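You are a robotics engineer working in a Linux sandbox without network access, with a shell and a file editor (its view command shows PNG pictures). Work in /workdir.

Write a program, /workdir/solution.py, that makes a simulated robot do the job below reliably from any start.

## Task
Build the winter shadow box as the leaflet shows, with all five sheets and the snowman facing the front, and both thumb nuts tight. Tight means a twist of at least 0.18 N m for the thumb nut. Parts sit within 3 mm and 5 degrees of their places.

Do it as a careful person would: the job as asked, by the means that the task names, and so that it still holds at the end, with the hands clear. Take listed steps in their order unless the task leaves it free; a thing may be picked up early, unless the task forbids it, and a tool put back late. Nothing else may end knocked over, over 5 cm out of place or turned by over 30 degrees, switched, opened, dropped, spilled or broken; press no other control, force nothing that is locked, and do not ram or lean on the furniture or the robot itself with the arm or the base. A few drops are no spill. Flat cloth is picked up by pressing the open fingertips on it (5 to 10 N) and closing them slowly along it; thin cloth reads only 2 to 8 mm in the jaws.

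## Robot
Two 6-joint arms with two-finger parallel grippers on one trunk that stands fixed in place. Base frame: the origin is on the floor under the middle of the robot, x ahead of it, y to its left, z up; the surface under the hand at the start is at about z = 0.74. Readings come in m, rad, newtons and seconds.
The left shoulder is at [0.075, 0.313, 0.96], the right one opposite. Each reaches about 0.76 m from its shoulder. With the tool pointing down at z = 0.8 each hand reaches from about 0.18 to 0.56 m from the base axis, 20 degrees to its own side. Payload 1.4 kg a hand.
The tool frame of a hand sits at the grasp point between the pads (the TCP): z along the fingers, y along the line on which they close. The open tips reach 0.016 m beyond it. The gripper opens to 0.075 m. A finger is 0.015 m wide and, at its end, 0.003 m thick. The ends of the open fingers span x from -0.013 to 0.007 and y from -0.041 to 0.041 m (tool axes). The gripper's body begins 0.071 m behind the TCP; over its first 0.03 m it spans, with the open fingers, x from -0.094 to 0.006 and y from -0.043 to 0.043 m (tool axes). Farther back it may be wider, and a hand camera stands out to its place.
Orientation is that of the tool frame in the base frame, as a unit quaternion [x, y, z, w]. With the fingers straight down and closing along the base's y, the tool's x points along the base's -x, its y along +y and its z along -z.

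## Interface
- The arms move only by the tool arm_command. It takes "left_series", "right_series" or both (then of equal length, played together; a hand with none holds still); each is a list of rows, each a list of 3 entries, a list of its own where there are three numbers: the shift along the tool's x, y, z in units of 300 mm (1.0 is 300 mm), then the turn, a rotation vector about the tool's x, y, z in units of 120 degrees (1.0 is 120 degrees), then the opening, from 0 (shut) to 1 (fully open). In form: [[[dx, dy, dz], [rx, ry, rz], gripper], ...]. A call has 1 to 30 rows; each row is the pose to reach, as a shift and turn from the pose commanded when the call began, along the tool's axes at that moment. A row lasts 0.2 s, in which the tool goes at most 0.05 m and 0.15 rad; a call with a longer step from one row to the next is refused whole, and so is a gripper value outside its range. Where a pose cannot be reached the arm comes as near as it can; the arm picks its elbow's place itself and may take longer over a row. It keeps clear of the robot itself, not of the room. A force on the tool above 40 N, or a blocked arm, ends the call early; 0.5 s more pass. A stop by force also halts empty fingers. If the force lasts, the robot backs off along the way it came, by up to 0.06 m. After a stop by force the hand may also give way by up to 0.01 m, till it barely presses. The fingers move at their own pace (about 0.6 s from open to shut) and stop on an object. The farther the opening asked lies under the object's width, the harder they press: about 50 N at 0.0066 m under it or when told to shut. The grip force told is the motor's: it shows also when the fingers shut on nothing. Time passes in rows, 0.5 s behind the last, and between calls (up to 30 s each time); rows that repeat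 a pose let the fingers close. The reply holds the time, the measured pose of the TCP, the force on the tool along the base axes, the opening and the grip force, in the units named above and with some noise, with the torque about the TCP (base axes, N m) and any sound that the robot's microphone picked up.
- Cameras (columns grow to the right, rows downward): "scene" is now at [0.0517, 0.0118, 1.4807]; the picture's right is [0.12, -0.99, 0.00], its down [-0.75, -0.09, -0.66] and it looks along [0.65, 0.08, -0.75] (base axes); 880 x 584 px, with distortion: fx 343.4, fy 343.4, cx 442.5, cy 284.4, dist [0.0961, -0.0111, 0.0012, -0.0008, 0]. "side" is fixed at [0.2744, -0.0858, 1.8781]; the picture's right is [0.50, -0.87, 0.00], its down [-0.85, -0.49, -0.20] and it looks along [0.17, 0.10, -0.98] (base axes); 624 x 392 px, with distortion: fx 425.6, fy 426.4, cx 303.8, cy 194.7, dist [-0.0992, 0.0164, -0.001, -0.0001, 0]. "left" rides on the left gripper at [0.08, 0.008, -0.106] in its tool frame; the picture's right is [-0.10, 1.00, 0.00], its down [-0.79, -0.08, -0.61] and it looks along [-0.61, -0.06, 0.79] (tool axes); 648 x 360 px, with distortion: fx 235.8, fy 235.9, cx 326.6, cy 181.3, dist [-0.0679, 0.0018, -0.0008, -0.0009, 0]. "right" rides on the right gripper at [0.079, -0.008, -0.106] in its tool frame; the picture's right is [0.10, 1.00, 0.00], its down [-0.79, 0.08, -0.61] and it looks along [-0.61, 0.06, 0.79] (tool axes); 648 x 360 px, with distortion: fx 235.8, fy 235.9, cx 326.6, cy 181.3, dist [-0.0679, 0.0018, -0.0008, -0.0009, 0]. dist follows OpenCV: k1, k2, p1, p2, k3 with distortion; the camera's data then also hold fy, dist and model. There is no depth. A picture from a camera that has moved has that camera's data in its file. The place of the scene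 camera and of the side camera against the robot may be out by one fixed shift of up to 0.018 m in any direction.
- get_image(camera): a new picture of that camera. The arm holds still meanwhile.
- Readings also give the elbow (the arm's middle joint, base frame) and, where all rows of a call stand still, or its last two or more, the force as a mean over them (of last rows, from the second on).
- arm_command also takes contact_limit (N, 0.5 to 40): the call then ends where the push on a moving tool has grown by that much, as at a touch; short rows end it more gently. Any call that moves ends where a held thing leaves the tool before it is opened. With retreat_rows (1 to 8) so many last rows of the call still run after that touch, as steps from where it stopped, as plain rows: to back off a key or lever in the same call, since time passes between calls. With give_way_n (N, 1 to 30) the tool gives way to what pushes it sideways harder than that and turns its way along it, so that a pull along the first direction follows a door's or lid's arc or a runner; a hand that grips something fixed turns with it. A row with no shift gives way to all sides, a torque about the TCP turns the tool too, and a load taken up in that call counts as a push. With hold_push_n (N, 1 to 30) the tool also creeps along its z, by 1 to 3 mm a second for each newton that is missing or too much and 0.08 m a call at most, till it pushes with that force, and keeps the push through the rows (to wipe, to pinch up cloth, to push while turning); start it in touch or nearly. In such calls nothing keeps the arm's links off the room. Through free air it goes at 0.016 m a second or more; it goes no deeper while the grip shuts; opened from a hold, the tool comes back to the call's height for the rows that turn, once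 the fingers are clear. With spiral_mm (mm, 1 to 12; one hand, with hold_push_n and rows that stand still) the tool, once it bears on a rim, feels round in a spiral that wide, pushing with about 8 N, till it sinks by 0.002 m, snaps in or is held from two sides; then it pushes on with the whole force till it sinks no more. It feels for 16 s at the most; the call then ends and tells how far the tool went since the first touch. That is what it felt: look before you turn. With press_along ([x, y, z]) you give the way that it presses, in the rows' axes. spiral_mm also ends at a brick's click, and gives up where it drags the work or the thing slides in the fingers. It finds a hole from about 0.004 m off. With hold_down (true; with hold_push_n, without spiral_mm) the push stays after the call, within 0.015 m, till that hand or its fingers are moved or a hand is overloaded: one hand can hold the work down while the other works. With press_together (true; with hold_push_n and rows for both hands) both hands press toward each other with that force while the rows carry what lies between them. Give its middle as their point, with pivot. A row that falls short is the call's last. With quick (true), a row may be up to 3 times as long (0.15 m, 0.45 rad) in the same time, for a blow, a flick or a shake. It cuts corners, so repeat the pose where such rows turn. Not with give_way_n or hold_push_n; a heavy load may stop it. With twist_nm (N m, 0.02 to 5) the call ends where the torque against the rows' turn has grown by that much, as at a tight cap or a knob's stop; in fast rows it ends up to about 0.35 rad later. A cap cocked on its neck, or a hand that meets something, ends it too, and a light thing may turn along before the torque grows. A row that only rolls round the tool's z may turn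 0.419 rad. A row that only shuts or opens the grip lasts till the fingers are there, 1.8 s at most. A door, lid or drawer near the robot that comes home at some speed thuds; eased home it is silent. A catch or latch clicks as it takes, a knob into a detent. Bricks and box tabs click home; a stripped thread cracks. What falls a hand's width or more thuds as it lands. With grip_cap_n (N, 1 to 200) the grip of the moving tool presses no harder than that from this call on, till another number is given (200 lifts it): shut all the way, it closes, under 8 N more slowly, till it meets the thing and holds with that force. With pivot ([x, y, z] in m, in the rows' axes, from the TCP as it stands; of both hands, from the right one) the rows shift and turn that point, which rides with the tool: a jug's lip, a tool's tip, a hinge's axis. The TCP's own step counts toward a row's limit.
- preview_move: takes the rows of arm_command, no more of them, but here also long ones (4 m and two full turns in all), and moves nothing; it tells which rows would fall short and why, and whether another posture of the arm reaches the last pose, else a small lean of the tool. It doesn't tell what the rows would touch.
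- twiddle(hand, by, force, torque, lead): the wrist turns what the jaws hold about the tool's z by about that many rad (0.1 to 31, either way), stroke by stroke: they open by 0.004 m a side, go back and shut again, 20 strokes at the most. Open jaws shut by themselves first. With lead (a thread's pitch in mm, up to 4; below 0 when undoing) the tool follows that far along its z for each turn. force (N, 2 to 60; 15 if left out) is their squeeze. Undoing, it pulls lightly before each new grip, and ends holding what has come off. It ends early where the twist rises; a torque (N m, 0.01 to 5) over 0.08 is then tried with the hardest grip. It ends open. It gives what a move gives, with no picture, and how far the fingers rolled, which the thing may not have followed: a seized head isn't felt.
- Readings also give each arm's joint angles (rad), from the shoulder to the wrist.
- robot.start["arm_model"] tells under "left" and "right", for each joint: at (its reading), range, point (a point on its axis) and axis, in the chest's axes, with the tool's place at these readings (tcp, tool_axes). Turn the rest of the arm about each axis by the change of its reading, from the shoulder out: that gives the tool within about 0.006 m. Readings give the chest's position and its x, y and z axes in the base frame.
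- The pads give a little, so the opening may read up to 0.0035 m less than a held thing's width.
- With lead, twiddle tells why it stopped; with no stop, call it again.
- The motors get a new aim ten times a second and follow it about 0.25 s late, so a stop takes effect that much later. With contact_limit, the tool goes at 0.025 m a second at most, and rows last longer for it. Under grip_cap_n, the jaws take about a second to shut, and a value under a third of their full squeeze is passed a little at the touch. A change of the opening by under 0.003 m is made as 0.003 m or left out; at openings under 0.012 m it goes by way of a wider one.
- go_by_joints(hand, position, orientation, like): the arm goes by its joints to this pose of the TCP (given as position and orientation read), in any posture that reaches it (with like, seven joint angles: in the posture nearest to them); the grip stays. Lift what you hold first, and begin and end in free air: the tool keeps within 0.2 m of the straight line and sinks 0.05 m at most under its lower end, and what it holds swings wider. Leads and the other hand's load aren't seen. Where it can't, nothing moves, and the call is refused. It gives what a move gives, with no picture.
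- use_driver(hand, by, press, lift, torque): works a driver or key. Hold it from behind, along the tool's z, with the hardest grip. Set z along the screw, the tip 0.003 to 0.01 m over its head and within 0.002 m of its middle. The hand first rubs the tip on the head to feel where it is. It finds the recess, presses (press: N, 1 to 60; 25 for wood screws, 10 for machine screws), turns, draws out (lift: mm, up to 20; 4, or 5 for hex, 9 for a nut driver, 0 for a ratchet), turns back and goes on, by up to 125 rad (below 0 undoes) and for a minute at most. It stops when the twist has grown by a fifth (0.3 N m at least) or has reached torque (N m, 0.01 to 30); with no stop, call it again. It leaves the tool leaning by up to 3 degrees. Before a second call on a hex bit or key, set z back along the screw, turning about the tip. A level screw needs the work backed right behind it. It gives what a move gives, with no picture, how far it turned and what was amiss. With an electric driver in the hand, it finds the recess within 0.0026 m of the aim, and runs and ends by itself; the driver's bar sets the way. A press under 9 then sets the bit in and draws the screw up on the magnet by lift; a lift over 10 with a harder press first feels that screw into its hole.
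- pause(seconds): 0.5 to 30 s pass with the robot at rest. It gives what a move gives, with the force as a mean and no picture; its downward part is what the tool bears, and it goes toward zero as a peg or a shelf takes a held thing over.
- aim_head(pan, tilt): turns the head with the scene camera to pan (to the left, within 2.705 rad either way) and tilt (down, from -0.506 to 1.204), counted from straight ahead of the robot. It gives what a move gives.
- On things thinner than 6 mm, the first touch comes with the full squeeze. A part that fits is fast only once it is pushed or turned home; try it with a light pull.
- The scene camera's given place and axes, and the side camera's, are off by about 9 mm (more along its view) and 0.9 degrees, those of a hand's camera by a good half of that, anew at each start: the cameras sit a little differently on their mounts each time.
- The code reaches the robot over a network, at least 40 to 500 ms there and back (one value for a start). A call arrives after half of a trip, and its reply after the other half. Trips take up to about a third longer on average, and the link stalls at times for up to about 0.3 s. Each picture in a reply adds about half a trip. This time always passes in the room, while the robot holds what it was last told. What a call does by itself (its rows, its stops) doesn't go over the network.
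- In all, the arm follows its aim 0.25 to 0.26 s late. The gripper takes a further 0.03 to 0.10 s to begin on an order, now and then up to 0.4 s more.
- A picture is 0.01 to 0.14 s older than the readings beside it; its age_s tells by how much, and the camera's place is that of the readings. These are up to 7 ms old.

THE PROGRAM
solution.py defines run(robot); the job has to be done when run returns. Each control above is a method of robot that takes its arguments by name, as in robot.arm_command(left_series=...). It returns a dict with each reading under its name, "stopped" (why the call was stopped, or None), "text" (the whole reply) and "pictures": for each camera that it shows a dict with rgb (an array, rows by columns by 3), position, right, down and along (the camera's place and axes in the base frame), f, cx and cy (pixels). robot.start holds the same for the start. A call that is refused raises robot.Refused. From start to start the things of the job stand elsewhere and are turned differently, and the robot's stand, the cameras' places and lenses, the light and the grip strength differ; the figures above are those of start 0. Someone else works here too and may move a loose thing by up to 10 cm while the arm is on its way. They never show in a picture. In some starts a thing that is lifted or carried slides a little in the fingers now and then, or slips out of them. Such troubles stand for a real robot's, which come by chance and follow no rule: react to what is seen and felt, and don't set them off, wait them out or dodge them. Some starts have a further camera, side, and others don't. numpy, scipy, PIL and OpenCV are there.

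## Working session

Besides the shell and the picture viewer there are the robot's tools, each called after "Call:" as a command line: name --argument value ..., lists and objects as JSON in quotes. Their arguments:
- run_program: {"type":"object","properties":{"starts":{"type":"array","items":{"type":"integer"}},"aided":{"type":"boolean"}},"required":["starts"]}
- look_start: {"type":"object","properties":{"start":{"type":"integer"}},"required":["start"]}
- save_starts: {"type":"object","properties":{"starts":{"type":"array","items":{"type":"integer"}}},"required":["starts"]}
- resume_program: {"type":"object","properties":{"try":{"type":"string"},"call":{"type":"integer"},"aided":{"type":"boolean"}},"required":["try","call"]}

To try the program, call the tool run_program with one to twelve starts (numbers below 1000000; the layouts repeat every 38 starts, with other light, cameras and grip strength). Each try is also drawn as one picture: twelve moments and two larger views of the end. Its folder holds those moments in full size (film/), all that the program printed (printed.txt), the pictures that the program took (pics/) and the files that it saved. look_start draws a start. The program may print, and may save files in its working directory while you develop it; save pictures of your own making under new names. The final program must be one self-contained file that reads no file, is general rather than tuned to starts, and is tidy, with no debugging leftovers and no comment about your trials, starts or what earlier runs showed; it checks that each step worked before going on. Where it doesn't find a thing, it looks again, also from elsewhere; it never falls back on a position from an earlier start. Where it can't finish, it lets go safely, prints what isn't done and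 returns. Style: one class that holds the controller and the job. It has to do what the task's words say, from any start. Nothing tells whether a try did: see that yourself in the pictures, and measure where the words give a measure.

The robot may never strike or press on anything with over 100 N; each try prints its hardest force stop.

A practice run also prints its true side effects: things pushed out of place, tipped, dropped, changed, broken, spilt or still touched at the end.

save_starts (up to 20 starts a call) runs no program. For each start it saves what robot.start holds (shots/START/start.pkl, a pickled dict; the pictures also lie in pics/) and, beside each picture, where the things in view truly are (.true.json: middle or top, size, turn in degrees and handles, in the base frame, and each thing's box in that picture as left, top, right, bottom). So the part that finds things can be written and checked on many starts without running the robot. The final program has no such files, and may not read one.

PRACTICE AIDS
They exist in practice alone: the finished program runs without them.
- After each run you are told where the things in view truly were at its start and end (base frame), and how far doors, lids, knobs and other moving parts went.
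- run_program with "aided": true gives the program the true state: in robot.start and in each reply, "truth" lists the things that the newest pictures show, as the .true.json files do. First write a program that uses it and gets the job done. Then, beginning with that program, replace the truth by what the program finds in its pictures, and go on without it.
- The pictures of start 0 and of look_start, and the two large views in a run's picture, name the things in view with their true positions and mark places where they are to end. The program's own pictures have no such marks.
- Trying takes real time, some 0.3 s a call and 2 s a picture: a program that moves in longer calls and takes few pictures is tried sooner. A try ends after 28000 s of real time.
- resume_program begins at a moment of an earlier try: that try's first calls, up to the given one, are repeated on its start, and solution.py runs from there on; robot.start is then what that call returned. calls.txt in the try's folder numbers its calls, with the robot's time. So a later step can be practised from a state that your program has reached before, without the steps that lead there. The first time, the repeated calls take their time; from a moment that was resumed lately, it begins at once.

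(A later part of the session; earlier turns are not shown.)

Call:
run_program --starts '[92,95,97,100,104,105,107,109,111,112,113,86]' --aided true

```text
start 92: the program ran to its end; ended at 1303 s after 602 calls; force stops 0; side effects: none; picture: runs/043_start92/film.png
truly, at the start (base frame, m): night sky sheet middle [0.532, 0.223, 0.799], turned -90.0 degrees; village sheet middle [0.667, 0.223, 0.799], turned -90.0 degrees; fir wood sheet middle [0.487, 0.223, 0.799], turned -90.0 degrees; snowdrift sheet middle [0.622, 0.223, 0.799], turned -90.0 degrees; front arch sheet middle [0.577, 0.223, 0.799], turned -90.0 degrees; shadow box roof middle [0.635, -0.24, 0.764], turned -90.0 degrees; wooden snowman figure middle [0.396, -0.341, 0.752], turned -94.0 degrees; wooden fir figure middle [0.501, -0.277, 0.779], turned 57.0 degrees; thumb nut middle [0.54, -0.132, 0.755], turned 81.0 degrees; thumb nut middle [0.487, -0.212, 0.755], turned 90.0 degrees
truly, at the end (base frame, m): night sky sheet middle [0.618, -0.019, 0.811], turned -91.0 degrees; village sheet middle [0.598, -0.019, 0.811], turned -91.0 degrees; fir wood sheet middle [0.579, -0.019, 0.811], turned -91.0 degrees; snowdrift sheet middle [0.558, -0.019, 0.811], turned -91.0 degrees; front arch sheet middle [0.538, -0.019, 0.811], turned -91.0 degrees; shadow box roof middle [0.578, -0.02, 0.877], turned -91.0 degrees; wooden snowman figure middle [0.504, 0.021, 0.79], turned -89.0 degrees; wooden fir figure middle [0.503, -0.064, 0.791], turned 162.0 degrees; thumb nut middle [0.579, 0.059, 0.877], turned 34.0 degrees; thumb nut middle [0.578, -0.098, 0.877], turned 57.0 degrees
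The shadow box is built and both nuts are tight.
=== end call 602 clock 1302.7 cpu 93

start 95: the program ran to its end; ended at 1315 s after 609 calls; force stops 0; side effects: none; picture: runs/043_start95/film.png
truly, at the start (base frame, m): night sky sheet middle [0.482, 0.273, 0.799], turned -90.0 degrees; village sheet middle [0.617, 0.273, 0.799], turned -90.0 degrees; fir wood sheet middle [0.437, 0.273, 0.799], turned -90.0 degrees; snowdrift sheet middle [0.572, 0.273, 0.799], turned -90.0 degrees; front arch sheet middle [0.527, 0.273, 0.799], turned -90.0 degrees; shadow box roof middle [0.585, -0.19, 0.764], turned -90.0 degrees; wooden snowman figure middle [0.54, -0.314, 0.778], turned 72.0 degrees; wooden fir figure middle [0.47, -0.259, 0.779], turned -111.0 degrees; thumb nut middle [0.472, -0.102, 0.755], turned 90.0 degrees; thumb nut middle [0.437, -0.162, 0.755], turned 90.0 degrees
truly, at the end (base frame, m): night sky sheet middle [0.574, 0.037, 0.811], turned -90.0 degrees; village sheet middle [0.554, 0.037, 0.811], turned -90.0 degrees; fir wood sheet middle [0.535, 0.038, 0.811], turned -90.0 degrees; snowdrift sheet middle [0.514, 0.037, 0.811], turned -90.0 degrees; front arch sheet middle [0.494, 0.038, 0.811], turned -90.0 degrees; shadow box roof middle [0.534, 0.037, 0.877], turned -90.0 degrees; wooden snowman figure middle [0.46, 0.078, 0.79], turned -92.0 degrees; wooden fir figure middle [0.459, -0.007, 0.791], turned -35.0 degrees; thumb nut middle [0.534, 0.116, 0.877], turned -165.0 degrees; thumb nut middle [0.534, -0.041, 0.877], turned 75.0 degrees
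The shadow box is built and both nuts are tight.
=== end call 609 clock 1315.4 cpu 78

start 97: the program ran to its end; ended at 1440 s after 644 calls; force stops 0; side effects: none; picture: runs/043_start97/film.png
truly, at the start (base frame, m): night sky sheet middle [0.482, 0.173, 0.799], turned -90.0 degrees; village sheet middle [0.617, 0.173, 0.799], turned -90.0 degrees; fir wood sheet middle [0.437, 0.173, 0.799], turned -90.0 degrees; snowdrift sheet middle [0.572, 0.173, 0.799], turned -90.0 degrees; front arch sheet middle [0.527, 0.173, 0.799], turned -90.0 degrees; shadow box roof middle [0.585, -0.29, 0.764], turned -90.0 degrees; wooden snowman figure middle [0.598, -0.438, 0.769], turned -22.0 degrees; wooden fir figure middle [0.407, -0.317, 0.779], turned 26.0 degrees; thumb nut middle [0.472, -0.202, 0.755], turned 90.0 degrees; thumb nut middle [0.424, -0.232, 0.755], turned -132.0 degrees
truly, at the end (base frame, m): night sky sheet middle [0.571, -0.067, 0.811], turned -91.0 degrees; village sheet middle [0.551, -0.066, 0.811], turned -91.0 degrees; fir wood sheet middle [0.531, -0.066, 0.811], turned -91.0 degrees; snowdrift sheet middle [0.511, -0.065, 0.811], turned -91.0 degrees; front arch sheet middle [0.491, -0.065, 0.811], turned -91.0 degrees; shadow box roof middle [0.533, -0.065, 0.877], turned -91.0 degrees; wooden snowman figure middle [0.458, -0.025, 0.79], turned -92.0 degrees; wooden fir figure middle [0.457, -0.11, 0.791], turned 126.0 degrees; thumb nut middle [0.531, -0.144, 0.877], turned 122.0 degrees; thumb nut middle [0.533, 0.013, 0.877], turned -171.0 degrees
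The shadow box is built and both nuts are tight.
=== end call 644 clock 1440.2 cpu 79

start 100: the program ran to its end; ended at 1358 s after 648 calls; force stops 0; side effects: none; picture: runs/043_start100/film.png
truly, at the start (base frame, m): night sky sheet middle [0.532, 0.223, 0.799], turned -90.0 degrees; village sheet middle [0.667, 0.223, 0.799], turned -90.0 degrees; fir wood sheet middle [0.487, 0.223, 0.799], turned -90.0 degrees; snowdrift sheet middle [0.622, 0.223, 0.799], turned -90.0 degrees; front arch sheet middle [0.577, 0.223, 0.799], turned -90.0 degrees; shadow box roof middle [0.635, -0.24, 0.764], turned -90.0 degrees; wooden snowman figure middle [0.527, -0.386, 0.769], turned 62.0 degrees; wooden fir figure middle [0.385, -0.2, 0.752], turned -116.0 degrees; thumb nut middle [0.533, -0.163, 0.755], turned -91.0 degrees; thumb nut middle [0.487, -0.212, 0.755], turned 90.0 degrees
truly, at the end (base frame, m): night sky sheet middle [0.622, -0.012, 0.811], turned -90.0 degrees; village sheet middle [0.602, -0.012, 0.811], turned -90.0 degrees; fir wood sheet middle [0.582, -0.011, 0.811], turned -90.0 degrees; snowdrift sheet middle [0.562, -0.011, 0.811], turned -90.0 degrees; front arch sheet middle [0.542, -0.011, 0.811], turned -90.0 degrees; shadow box roof middle [0.582, -0.012, 0.877], turned -90.0 degrees; wooden snowman figure middle [0.508, 0.029, 0.79], turned -91.0 degrees; wooden fir figure middle [0.508, -0.056, 0.791], turned 162.0 degrees; thumb nut middle [0.582, -0.09, 0.877], turned -95.0 degrees; thumb nut middle [0.583, 0.067, 0.877], turned 23.0 degrees
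DBG stop stopped in row 8 (right hand): the held thing left the tool; the commanded pose is now the measured o
Starting over: the first nut has slipped out of the fingers
The shadow box is built and both nuts are tight.
=== end call 648 clock 1358.4 cpu 85

start 104: the program ran to its end; ended at 1317 s after 618 calls; force stops 0; side effects: none; picture: runs/043_start104/film.png
truly, at the start (base frame, m): night sky sheet middle [0.482, 0.273, 0.799], turned -90.0 degrees; village sheet middle [0.617, 0.273, 0.799], turned -90.0 degrees; fir wood sheet middle [0.437, 0.273, 0.799], turned -90.0 degrees; snowdrift sheet middle [0.572, 0.273, 0.799], turned -90.0 degrees; front arch sheet middle [0.527, 0.273, 0.799], turned -90.0 degrees; shadow box roof middle [0.6, -0.211, 0.764], turned -72.0 degrees; wooden snowman figure middle [0.467, -0.263, 0.778], turned 9.0 degrees; wooden fir figure middle [0.426, -0.215, 0.779], turned 47.0 degrees; thumb nut middle [0.472, -0.102, 0.755], turned 90.0 degrees; thumb nut middle [0.421, -0.121, 0.755], turned -63.0 degrees
truly, at the end (base frame, m): night sky sheet middle [0.565, 0.035, 0.811], turned -91.0 degrees; village sheet middle [0.545, 0.036, 0.811], turned -91.0 degrees; fir wood sheet middle [0.525, 0.036, 0.811], turned -91.0 degrees; snowdrift sheet middle [0.505, 0.036, 0.811], turned -91.0 degrees; front arch sheet middle [0.485, 0.037, 0.811], turned -91.0 degrees; shadow box roof middle [0.525, 0.036, 0.877], turned -91.0 degrees; wooden snowman figure middle [0.451, 0.077, 0.79], turned -92.0 degrees; wooden fir figure middle [0.45, -0.008, 0.791], turned 134.0 degrees; thumb nut middle [0.526, 0.115, 0.877], turned 151.0 degrees; thumb nut middle [0.524, -0.042, 0.877], turned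 -111.0 degrees
DBG stop stopped in row 7 (right hand): the held thing left the tool; the commanded pose is now the measured o
Starting over: the first nut has slipped out of the fingers
The shadow box is built and both nuts are tight.
=== end call 618 clock 1316.6 cpu 91

start 105: the program ran to its end; ended at 760 s after 323 calls; force stops 0; side effects: none; picture: runs/043_start105/film.png
truly, at the start (base frame, m): night sky sheet middle [0.532, 0.223, 0.799], turned -90.0 degrees; village sheet middle [0.667, 0.223, 0.799], turned -90.0 degrees; fir wood sheet middle [0.487, 0.223, 0.799], turned -90.0 degrees; snowdrift sheet middle [0.622, 0.223, 0.799], turned -90.0 degrees; front arch sheet middle [0.577, 0.223, 0.799], turned -90.0 degrees; shadow box roof middle [0.635, -0.24, 0.764], turned -90.0 degrees; wooden snowman figure middle [0.389, -0.252, 0.752], turned 61.0 degrees; wooden fir figure middle [0.461, -0.157, 0.779], turned -149.0 degrees; thumb nut middle [0.516, -0.167, 0.755], turned 135.0 degrees; thumb nut middle [0.487, -0.212, 0.755], turned 90.0 degrees
truly, at the end (base frame, m): night sky sheet middle [0.532, 0.223, 0.799], turned -91.0 degrees; village sheet middle [0.667, 0.221, 0.799], turned -91.0 degrees; fir wood sheet middle [0.49, 0.224, 0.799], turned -91.0 degrees; snowdrift sheet middle [0.625, 0.222, 0.799], turned -91.0 degrees; front arch sheet middle [0.577, 0.222, 0.799], turned -91.0 degrees; shadow box roof middle [0.636, -0.241, 0.764], turned -90.0 degrees; wooden snowman figure middle [0.468, -0.309, 0.778], turned 89.0 degrees; wooden fir figure middle [0.466, -0.156, 0.779], turned -151.0 degrees; thumb nut middle [0.517, -0.167, 0.755], turned 134.0 degrees; thumb nut middle [0.488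, -0.211, 0.755], turned 90.0 degrees
Starting over: the snowman cannot be made out
Starting over: the snowman cannot be made out
Starting over: the snowman cannot be made out
Starting over: the snowman cannot be made out
Starting over: the snowman cannot be made out
Starting over: the snowman cannot be made out
Starting over: the snowman cannot be made out
build failed: giving up the step: fit figure snowman
Not done: snowman, fir, night sky, village, fir wood, snowdrift, front arch, roof, first nut, second nut
=== end call 323 clock 759.5 cpu 64

start 107: the program ran to its end; ended at 1310 s after 607 calls; force stops 0; side effects: none; picture: runs/043_start107/film.png
truly, at the start (base frame, m): night sky sheet middle [0.532, 0.223, 0.799], turned -90.0 degrees; village sheet middle [0.667, 0.223, 0.799], turned -90.0 degrees; fir wood sheet middle [0.487, 0.223, 0.799], turned -90.0 degrees; snowdrift sheet middle [0.622, 0.223, 0.799], turned -90.0 degrees; front arch sheet middle [0.577, 0.223, 0.799], turned -90.0 degrees; shadow box roof middle [0.635, -0.24, 0.764], turned -90.0 degrees; wooden snowman figure middle [0.467, -0.386, 0.769], turned 159.0 degrees; wooden fir figure middle [0.371, -0.027, 0.752], turned 139.0 degrees; thumb nut middle [0.522, -0.152, 0.755], turned 90.0 degrees; thumb nut middle [0.47, -0.187, 0.755], turned 174.0 degrees
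truly, at the end (base frame, m): night sky sheet middle [0.621, -0.013, 0.811], turned -90.0 degrees; village sheet middle [0.601, -0.013, 0.811], turned -90.0 degrees; fir wood sheet middle [0.581, -0.013, 0.811], turned -90.0 degrees; snowdrift sheet middle [0.561, -0.012, 0.811], turned -90.0 degrees; front arch sheet middle [0.541, -0.013, 0.811], turned -90.0 degrees; shadow box roof middle [0.582, -0.012, 0.877], turned -90.0 degrees; wooden snowman figure middle [0.507, 0.027, 0.79], turned -89.0 degrees; wooden fir figure middle [0.507, -0.058, 0.791], turned -165.0 degrees; thumb nut middle [0.582, -0.091, 0.877], turned 127.0 degrees; thumb nut middle [0.581, 0.066, 0.877], turned 150.0 degrees
The shadow box is built and both nuts are tight.
=== end call 607 clock 1309.7 cpu 84

start 109: the program ran to its end; ended at 1365 s after 626 calls; force stops 0; side effects: none; picture: runs/043_start109/film.png
truly, at the start (base frame, m): night sky sheet middle [0.482, 0.323, 0.799], turned -90.0 degrees; village sheet middle [0.617, 0.323, 0.799], turned -90.0 degrees; fir wood sheet middle [0.437, 0.323, 0.799], turned -90.0 degrees; snowdrift sheet middle [0.572, 0.323, 0.799], turned -90.0 degrees; front arch sheet middle [0.527, 0.323, 0.799], turned -90.0 degrees; shadow box roof middle [0.57, -0.251, 0.764], turned -60.0 degrees; wooden snowman figure middle [0.382, -0.071, 0.769], turned 69.0 degrees; wooden fir figure middle [0.419, -0.18, 0.779], turned -67.0 degrees; thumb nut middle [0.472, -0.052, 0.755], turned 90.0 degrees; thumb nut middle [0.435, -0.129, 0.755], turned 67.0 degrees
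truly, at the end (base frame, m): night sky sheet middle [0.57, 0.09, 0.811], turned -90.0 degrees; village sheet middle [0.55, 0.089, 0.811], turned -90.0 degrees; fir wood sheet middle [0.53, 0.09, 0.811], turned -90.0 degrees; snowdrift sheet middle [0.51, 0.089, 0.811], turned -90.0 degrees; front arch sheet middle [0.49, 0.089, 0.811], turned -90.0 degrees; shadow box roof middle [0.53, 0.09, 0.877], turned -90.0 degrees; wooden snowman figure middle [0.456, 0.129, 0.79], turned -90.0 degrees; wooden fir figure middle [0.455, 0.044, 0.791], turned -7.0 degrees; thumb nut middle [0.53, 0.168, 0.877], turned 96.0 degrees; thumb nut middle [0.53, 0.011, 0.877], turned 23.0 degrees
The shadow box is built and both nuts are tight.
=== end call 626 clock 1364.7 cpu 87

start 111: the program ran to its end; ended at 1401 s after 605 calls; force stops 0; side effects: none; picture: runs/043_start111/film.png
truly, at the start (base frame, m): night sky sheet middle [0.532, 0.223, 0.799], turned -90.0 degrees; village sheet middle [0.667, 0.223, 0.799], turned -90.0 degrees; fir wood sheet middle [0.487, 0.223, 0.799], turned -90.0 degrees; snowdrift sheet middle [0.622, 0.223, 0.799], turned -90.0 degrees; front arch sheet middle [0.577, 0.223, 0.799], turned -90.0 degrees; shadow box roof middle [0.636, -0.322, 0.764], turned -100.0 degrees; wooden snowman figure middle [0.507, -0.37, 0.778], turned -56.0 degrees; wooden fir figure middle [0.532, -0.214, 0.779], turned 106.0 degrees; thumb nut middle [0.522, -0.152, 0.755], turned 90.0 degrees; thumb nut middle [0.474, -0.261, 0.755], turned 172.0 degrees
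truly, at the end (base frame, m): night sky sheet middle [0.621, -0.013, 0.811], turned -90.0 degrees; village sheet middle [0.6, -0.013, 0.811], turned -90.0 degrees; fir wood sheet middle [0.581, -0.013, 0.811], turned -90.0 degrees; snowdrift sheet middle [0.56, -0.012, 0.811], turned -90.0 degrees; front arch sheet middle [0.541, -0.012, 0.811], turned -90.0 degrees; shadow box roof middle [0.581, -0.012, 0.877], turned -90.0 degrees; wooden snowman figure middle [0.506, 0.028, 0.79], turned -90.0 degrees; wooden fir figure middle [0.506, -0.057, 0.791], turned -166.0 degrees; thumb nut middle [0.581, -0.091, 0.877], turned 96.0 degrees; thumb nut middle [0.581, 0.066, 0.877], turned 118.0 degrees
The shadow box is built and both nuts are tight.
=== end call 605 clock 1400.7 cpu 70

start 112: the program ran to its end; ended at 1344 s after 683 calls; force stops 0; side effects: none; picture: runs/043_start112/film.png
truly, at the start (base frame, m): night sky sheet middle [0.532, 0.173, 0.799], turned -90.0 degrees; village sheet middle [0.667, 0.173, 0.799], turned -90.0 degrees; fir wood sheet middle [0.487, 0.173, 0.799], turned -90.0 degrees; snowdrift sheet middle [0.622, 0.173, 0.799], turned -90.0 degrees; front arch sheet middle [0.577, 0.173, 0.799], turned -90.0 degrees; shadow box roof middle [0.635, -0.29, 0.764], turned -90.0 degrees; wooden snowman figure middle [0.469, -0.215, 0.778], turned -103.0 degrees; wooden fir figure middle [0.569, -0.42, 0.779], turned -35.0 degrees; thumb nut middle [0.522, -0.202, 0.755], turned 90.0 degrees; thumb nut middle [0.481, -0.31, 0.755], turned -97.0 degrees
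truly, at the end (base frame, m): night sky sheet middle [0.615, -0.062, 0.811], turned -90.0 degrees; village sheet middle [0.595, -0.062, 0.811], turned -90.0 degrees; fir wood sheet middle [0.575, -0.063, 0.811], turned -90.0 degrees; snowdrift sheet middle [0.555, -0.062, 0.811], turned -90.0 degrees; front arch sheet middle [0.535, -0.063, 0.811], turned -90.0 degrees; shadow box roof middle [0.575, -0.062, 0.877], turned -90.0 degrees; wooden snowman figure middle [0.502, -0.023, 0.79], turned -90.0 degrees; wooden fir figure middle [0.501, -0.108, 0.791], turned 86.0 degrees; thumb nut middle [0.576, -0.141, 0.877], turned 122.0 degrees; thumb nut middle [0.576, 0.016, 0.877], turned -125.0 degrees
The shadow box is built and both nuts are tight.
=== end call 683 clock 1344.0 cpu 72

start 113: the program ran to its end; ended at 1474 s after 600 calls; force stops 0; side effects: none; picture: runs/043_start113/film.png
truly, at the start (base frame, m): night sky sheet middle [0.532, 0.223, 0.799], turned -90.0 degrees; village sheet middle [0.667, 0.223, 0.799], turned -90.0 degrees; fir wood sheet middle [0.487, 0.223, 0.799], turned -90.0 degrees; snowdrift sheet middle [0.622, 0.223, 0.799], turned -90.0 degrees; front arch sheet middle [0.577, 0.223, 0.799], turned -90.0 degrees; shadow box roof middle [0.635, -0.24, 0.764], turned -90.0 degrees; wooden snowman figure middle [0.39, -0.06, 0.752], turned -86.0 degrees; wooden fir figure middle [0.5, -0.287, 0.779], turned -162.0 degrees; thumb nut middle [0.533, -0.133, 0.755], turned -105.0 degrees; thumb nut middle [0.497, -0.24, 0.755], turned 108.0 degrees
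truly, at the end (base frame, m): night sky sheet middle [0.623, -0.011, 0.811], turned -90.0 degrees; village sheet middle [0.603, -0.01, 0.811], turned -89.0 degrees; fir wood sheet middle [0.583, -0.011, 0.811], turned -90.0 degrees; snowdrift sheet middle [0.563, -0.011, 0.811], turned -90.0 degrees; front arch sheet middle [0.543, -0.012, 0.811], turned -90.0 degrees; shadow box roof middle [0.582, -0.012, 0.877], turned -90.0 degrees; wooden snowman figure middle [0.508, 0.028, 0.79], turned -91.0 degrees; wooden fir figure middle [0.509, -0.057, 0.791], turned -58.0 degrees; thumb nut middle [0.583, -0.09, 0.877], turned -135.0 degrees; thumb nut middle [0.582, 0.067, 0.877], turned 100.0 degrees
The shadow box is built and both nuts are tight.
=== end call 600 clock 1474.1 cpu 89

start 86: the program ran to its end; ended at 1523 s after 650 calls; force stops 0; side effects: none; picture: runs/043_start86/film.png
truly, at the start (base frame, m): night sky sheet middle [0.482, 0.323, 0.799], turned -90.0 degrees; village sheet middle [0.617, 0.323, 0.799], turned -90.0 degrees; fir wood sheet middle [0.437, 0.323, 0.799], turned -90.0 degrees; snowdrift sheet middle [0.572, 0.323, 0.799], turned -90.0 degrees; front arch sheet middle [0.527, 0.323, 0.799], turned -90.0 degrees; shadow box roof middle [0.584, -0.233, 0.764], turned 138.0 degrees; wooden snowman figure middle [0.413, -0.192, 0.778], turned 121.0 degrees; wooden fir figure middle [0.424, -0.332, 0.752], turned 8.0 degrees; thumb nut middle [0.48, -0.083, 0.755], turned -99.0 degrees; thumb nut middle [0.441, -0.142, 0.755], turned -154.0 degrees
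truly, at the end (base frame, m): night sky sheet middle [0.569, 0.09, 0.811], turned -90.0 degrees; village sheet middle [0.549, 0.09, 0.811], turned -90.0 degrees; fir wood sheet middle [0.529, 0.09, 0.811], turned -90.0 degrees; snowdrift sheet middle [0.509, 0.09, 0.811], turned -90.0 degrees; front arch sheet middle [0.489, 0.09, 0.811], turned -90.0 degrees; shadow box roof middle [0.528, 0.089, 0.877], turned 90.0 degrees; wooden snowman figure middle [0.455, 0.131, 0.79], turned -89.0 degrees; wooden fir figure middle [0.454, 0.045, 0.791], turned -123.0 degrees; thumb nut middle [0.529, 0.168, 0.877], turned -99.0 degrees; thumb nut middle [0.529, 0.011, 0.877], turned 167.0 degrees
The shadow box is built and both nuts are tight.
=== end call 650 clock 1522.6 cpu 79
```

```bash
cd /workdir && ls && wc -l src/* && ./lg 043_start105 | head -120
```

```text
__pycache__
b1.py
b2.py
b3.py
b4.py
base.py
bundle.py
c2.py
cal.pkl
close.pkl
common.py
dev.py
dq.pkl
e1.py
e2.py
e3.py
e4.py
e5.py
e6.py
ed.py
faces.pkl
geo.py
geo2.py
k2.py
kin.py
lg
lib.py
lying.pkl
mk.py
pics
reach.py
runs
shots
sights.pkl
solution.py
src
st.py
start0
sum.py
t1.py
t10.py
t11.py
t12.py
t13.py
t14.py
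t15.py
t16.py
t17.py
t18.py
t19.py
t2.py
t20.py
t21.py
t22.py
t23.py
t24.py
t25.py
t26.py
t27.py
t28.py
t29.py
t29h.py
t3.py
t30.py
t31.py
t32.py
t33.py
t34.py
t35.py
t36.py
t37.py
t38.py
t39.py
t4.py
t40.py
t41.py
t42.py
t43.py
t44.py
t45.py
t46.py
t47.py
t48.py
t49.py
t5.py
t50.py
t51.py
t52.py
t53.py
t54.py
t55.py
t56.py
t57.py
t58.py
t59.py
t6.py
t60.py
t61.py
t62.py
t63.py
t64.py
t65.py
t66.py
t67.py
t68.py
t69.py
t7.py
t70.py
t71.py
t8.py
t9.py
v
views.pkl
views2.pkl
views3.pkl
views4.pkl
vis0.py
   244 src/a_head.py
   229 src/b_model.py
   180 src/c_vision.py
    59 src/d_colour.py
   253 src/e_control.py
    72 src/f_look.py
   288 src/g_find.py
   148 src/h_plan.py
   306 src/i_handle.py
   408 src/j_job.py
     4 src/z_run.py
  2191 total
[4 p0] sight scene 0.07 0.78 856 [-0.   0.  23.2 11.1 -7.5  0.1]
sheets [1, 4, 0, 3, 2] [0.4 0.8 0.9 0.9 0.9]
find roof scene [(0.98, 0.92, 0.77, False), (0.53, 0.41, 0.31, False)]
find snowman scene [(0.85, 0.86, 1.01, True)]
find fir scene [(0.65, 0.87, 1.0, False), (0.7, 0.39, 0.99, True)]
find first nut scene [(0.87, 0.97, 1.0, False), (0.84, 0.91, 0.95, False)]
find second nut scene [(0.84, 0.91, 0.95, False)]
[6 p1] [8 p2] sight left 0.15 0.81 510 [  11.4  -18.9    4.1   30.1  -58.4 -123.3]
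[10 p3] sight left 0.15 0.88 561 [  0.4   0.7  -0.7  -5.5 -13.2  -3.9]
[12 p4] sight left 0.15 0.78 611 [ 3.1  2.1  2.6 22.3 14.5 12.4]
[14 p5] sight left 0.15 0.92 556 [-1.   0.9 -1.8  1.1  1.1 -2.1]
[16 p6] sight left 0.15 0.87 536 [ 0.5  0.1  1.6 -0.3 -5.8 -3. ]
[18 p7] sight left 0.15 0.78 528 [  0.6   1.9  -0.2  13.6 -10.5  -2.1]
[21 p8] [23 p9] sight right 0.15 0.86 534 [  8.7  27.4   0.7  34.4 -22.9  53. ]
[25 p10] sight right 0.15 0.89 567 [-0.2  0.2 -0.5  0.6 -3.9  0.7]
[27 p11] sight right 0.15 0.76 620 [-0.1 -1.7  0.2 -5.3  3.2 -1.6]
[29 p12] sight right 0.15 0.91 584 [-0.8 -0.   0.1  0.6  1.3  0.9]
[31 p13] sight right 0.15 0.9 565 [ 0.1  0.1  1.9  0.  -4.3  0.3]
[33 p14] sight right 0.15 0.82 588 [  1.   -1.8   1.5  -7.1 -11.2  -0.7]

=== prepared call 34 clock 81.1 cpu 15
[37 p15] sight right 0.0 0.88 192 [-2.1 -2.4  1.6  3.1 -9.3  4.7]
refit snowman 0.96 159 [2.3 3.2 0.3] TRUE [-1.2 -2.8 -0.9] yaw -29 vs -3.4 tilt 95 vs 94
plan snowman 1.01 right 0.044 [ -96.  -295.    11.6] yaw -2 pitch 44 yaw -80 pitch -38
[40 p16] refit snowman 0.84 138 [-1.4 -3.1 -0.2] TRUE [ 0.   0.2 -0.5] yaw -29 vs -3.4 tilt 95 vs 94
approach [ 2.1 -0.5  2.7]
[42 p17] refit snowman 0.74 135 [-0.1 -0.1 -0.9] TRUE [0.6 0.6 0.2] yaw -29 vs -3.4 tilt 95 vs 94
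approach [-0.1 -1.3  1. ]
at grasp [ 0.6  1.3  0.7 -5.5  3.9  0.9]
gripped 0.0243 [-0.5  1.5  1.9 -7.  -3.5 -3.5]
[45 p18] held snowman resting 0.69 86 [ 2.2 -0.3 -0.1 -0.  -3.  -0.7] TRUE [ 3.2 -0.1 -0.1] yaw -28 vs -4.6 tilt 95 vs 94
[50 p19] sight right 0.0 1.0 1 [-0.1  0.1 -0.  -0.  -0.  -0. ]
held snowman  0.78 88 [-0.1  0.2 -1.8 14.7  1.9  3. ] TRUE [-2.2  1.4 -3.6] yaw 0 vs 100.0 tilt 14 vs 12
hover [-1.9 -1.3  8.7 -4.2  1.3 -4. ]
lowered [-0.9 -0.8  1.7 -2.   2.5  2.1]
[58 p20] sight right 0.0 0.86 424 [ 0.2  0.3 -0.4 -0.8 -0.6  2.8]
refit snowman 0.87 145 [ 1.5 -2.2  0. ] TRUE [-0.5  0.2 -0.5] yaw 0 vs 100.0 tilt 0 vs 0
face 0.07 150
[61 p21] sight right 0.0 0.81 178 [ 0.3  1.1 -2.3  2.5 -1.2 -0.7]
refit snowman 0.9 144 [-0.5 -0.1  1. ] TRUE [-0.   0.2 -1.5] yaw 0 vs 100.0 tilt 0 vs 0
face 0.07 228
[65 p22] sight right 0.0 0.0 0 [0. 0. 0. 0. 0. 0.]
refit snowman 0.79 146 [ 1.2 -1.4  0.1] TRUE [-1.5  1.  -0.6] yaw 0 vs 100.0 tilt 0 vs 0
face 0.09 -68
[68 p23] sight right 0.0 0.85 47 [ 0.9  0.5  0.2 11.5 -3.   8.6]
refit snowman 0.88 147 [0.  0.9 0.1] TRUE [-1.5  0.1 -0.6] yaw 0 vs 100.0 tilt 0 vs 0
face 0.06 39
[71 p24] sight right 0.0 0.99 127 [ 1.5  0.6  0.5  0.7 -5.8  0.3]
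refit snowman 0.83 148 [-1.  -1.4  0. ] TRUE [-0.6  1.5 -0.5] yaw 0 vs 100.0 tilt 0 vs 0
face 0.03 124
Starting over: the snowman cannot be made out

=== cleared call 71 clock 158.9 cpu 21
[75 p25] sight left 0.0 0.85 387 [ 0.3 -0.  -0.8  3.5  0.1  0.1]
[78 p26] sight right 0.0 0.87 367 [ 0.2  0.3 -0.4 -0.1  0.7 -1.2]
haul 0 0.0 [[-0.0, 0.0, 0.0], [-0.0, 0.0, 0.0]] [[-3.5, 0.0, -2.0], [-3.5, 0.0, -2.0]]
haul 2 0.13 [[-1.9, 0.8, 0.7], [-1.9, -2.2, 1.2]] [[-3.5, 0.1, -2.0], [-3.5, -0.1, -2.0]]
stop None ['left hand out of reach, approached as far as the arm can: row 2 (row 2: the arm would meet the other arm; short by 0.006 m and 0.0 rad)']
[96 p27] sight left 0.15 0.84 625 [ 0.1  0.7 -0.1  1.8 -1.4 -0.1]
[98 p28] sight left 0.15 0.88 528 [ 0.4 -0.4  0.2 -1.5 -3.7 -3.8]
[101 p29] sight right 0.15 0.89 666 [-0.2 -0.2  0.  -1.2  1.8 -3.8]
[103 p30] sight right 0.15 0.92 548 [-0.6  0.3 -0.8 -0.   0.1  0.4]
[105 p31] sight scene 0.07 0.8 760 [  9.9   8.1  22.7   9.2 -10.7 -16.6]
find roof scene [(0.98, 0.94, 0.77, False), (0.55, 0.55, 0.26, False)]
find snowman scene [(0.54, 0.76, 1.0, False), (0.44, 0.56, 0.99, True)]
find fir scene [(0.65, 0.86, 1.0, False), (0.7, 0.52, 1.0, True)]
find first nut scene [(0.89, 0.95, 1.0, False)]
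find second nut scene [(0.87, 0.92, 1.0, False)]

=== cleared call 105 clock 243.2 cpu 28
[108 p32] sight left 0.0 0.85 379 [-0.  -0.2 -0.   3.5  1.3  1.1]
[111 p33] sight right 0.0 0.89 368 [ 0.2  0.7  0.2  0.6  0.3 -0.2]
stop None ['left hand out of reach, approached as far as the arm can: row 5 (row 5: the arm would meet the other arm; short by 0.005 m and 0.017 rad)']
haul 0 0.0 [[-0.0, 0.0, 0.0], [-0.0, 0.0, 0.0]] [[-3.5, 0.0, -2.0], [-3.5, 0.0, -2.0]]
haul 2 0.15 [[-2.4, 1.6, 1.4], [-1.9, -2.7, 1.5]] [[-3.5, 0.1, -2.0], [-3.5, -0.1, -2.0]]
haul 4 0.33 [[-0.9, 1.4, 1.4], [-0.9, -2.3, 1.6]] [[-3.9, 0.3, -2.0], [-3.8, -0.4, -2.0]]
stop None ['left hand out of reach, approached as far as the arm can: row 2 (row 2: the arm would meet the other arm; short by 0.005 m and 0.035 rad)']
[136 p34] sight left 0.15 0.81 623 [ 1.3 -0.7 -0.1  1.6  0.7 -4.4]
[138 p35] sight left 0.15 0.87 523 [-0.1  0.   0.2 -1.1 -0.7 -2.6]
[141 p36] sight right 0.15 0.82 682 [ 1.2  0.5  0.3  0.5 -0.5 -1.6]
[143 p37] sight right 0.15 0.9 533 [ 0.6  0.1  1.1  0.2 -1.7 -0.9]
[145 p38] sight scene 0.07 0.8 762 [  9.8   8.4  22.3  11.1 -10.6 -18.4]
find roof scene [(0.98, 0.96, 0.77, False), (0.53, 0.52, 0.3, False)]
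find snowman scene [(0.65, 0.78, 1.0, False), (0.5, 0.56, 1.0, True), (0.43, 0.57, 1.0, True)]
find fir scene [(0.66, 0.83, 1.0, False), (0.65, 0.53, 0.96, True)]
find first nut scene [(0.86, 0.95, 1.0, False)]
find second nut scene [(0.89, 0.95, 1.0, False)]

=== cleared call 145 clock 331.0 cpu 36
[148 p39] sight left 0.0 0.84 366 [-0.2 -0.5  0.3  1.4  1.4 -0.6]
[151 p40] sight right 0.0 0.86 367 [-0.8 -0.3 -0.4 -1.7  0.9 -1.8]
stop None ['left hand out of reach, approached as far as the arm can: row 4 (row 4: the arm would meet the other arm; short by 0.003 m and 0.017 rad)']
haul 0 0.0 [[-0.0, 0.0, 0.0], [-0.0, 0.0, 0.0]] [[-3.5, 0.0, -2.0], [-3.5, 0.0, -2.0]]
haul 2 0.31 [[-0.4, 2.4, 1.3], [-0.0, -1.8, 1.6]] [[-3.6, 0.2, -2.0], [-3.6, -0.1, -2.0]]
haul 4 0.63 [[-0.1, 2.5, 1.4], [0.2, -1.8, 1.6]] [[-3.6, 0.4, -2.0], [-3.5, -0.3, -2.0]]
[172 p41] sight left 0.15 0.83 627 [ 0.8 -1.6  0.1  0.8 -0.8 -1.7]
[174 p42] sight left 0.15 0.87 518 [ 0.3  0.   0.6 -3.1 -2.8 -0.8]
[177 p43] sight right 0.15 0.86 686 [-0.2  0.7 -0.2  2.3  0.9 -1.5]
[179 p44] sight right 0.15 0.89 537 [ 0.3  0.   0.7  1.4 -2.7 -2.9]
[181 p45] sight scene 0.07 0.81 765 [  9.8  10.4  21.7  13.5 -10.9 -17. ]
find roof scene [(0.98, 0.94, 0.77, False), (0.53, 0.48, 0.25, False)]
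find snowman scene [(0.61, 0.76, 1.0, False), (0.42, 0.53, 0.99, True), (0.42, 0.62, 0.43, True)]
find fir scene [(0.66, 0.75, 1.0, False), (0.59, 0.53, 0.97, True)]
find first nut scene [(0.87, 0.98, 1.0, False)]
find second nut scene [(0.87, 0.97, 1.0, False)]

=== pulled call 181 clock 417.4 cpu 44
[184 p46] sight right 0.0 0.9 215 [0.1 0.4 0.6 1.5 0.4 3.4]
refit snowman 0.84 132 [-0.8  2.3  0.8] TRUE [ 0.8 -0.9 -1.2] yaw 1 vs 5.0 tilt 0 vs 0
face 0.03 110
[187 p47] sight right 0.0 0.84 179 [  1.    1.2  -0.8   0.3 -12.8  -0.4]
refit snowman 0.85 145 [-0.1 -0.6  0.9] TRUE [ 0.5 -0.3 -1.4] yaw 1 vs 5.0 tilt 0 vs 0
face 0.1 -35
[191 p48] sight right 0.0 0.0 0 [0. 0. 0. 0. 0. 0.]
refit snowman 0.81 146 [ 0.3 -2.2  0.2] TRUE [ 0.   1.3 -0.7] yaw 1 vs 5.0 tilt 0 vs 0
face 0.05 186
[195 p49] sight right 0.0 0.95 38 [ 0.3  0.7 -1.7  6.8  1.3  5.3]
refit snowman 0.76 121 [-0.4  1.2 -0.6] TRUE [0.4 0.2 0.1] yaw 1 vs 5.0 tilt 0 vs 0
face 0.04 -246
[198 p50] sight right 0.0 0.99 112 [ 0.1 -0.5  1.1  7.  -1.7 -1.1]
```

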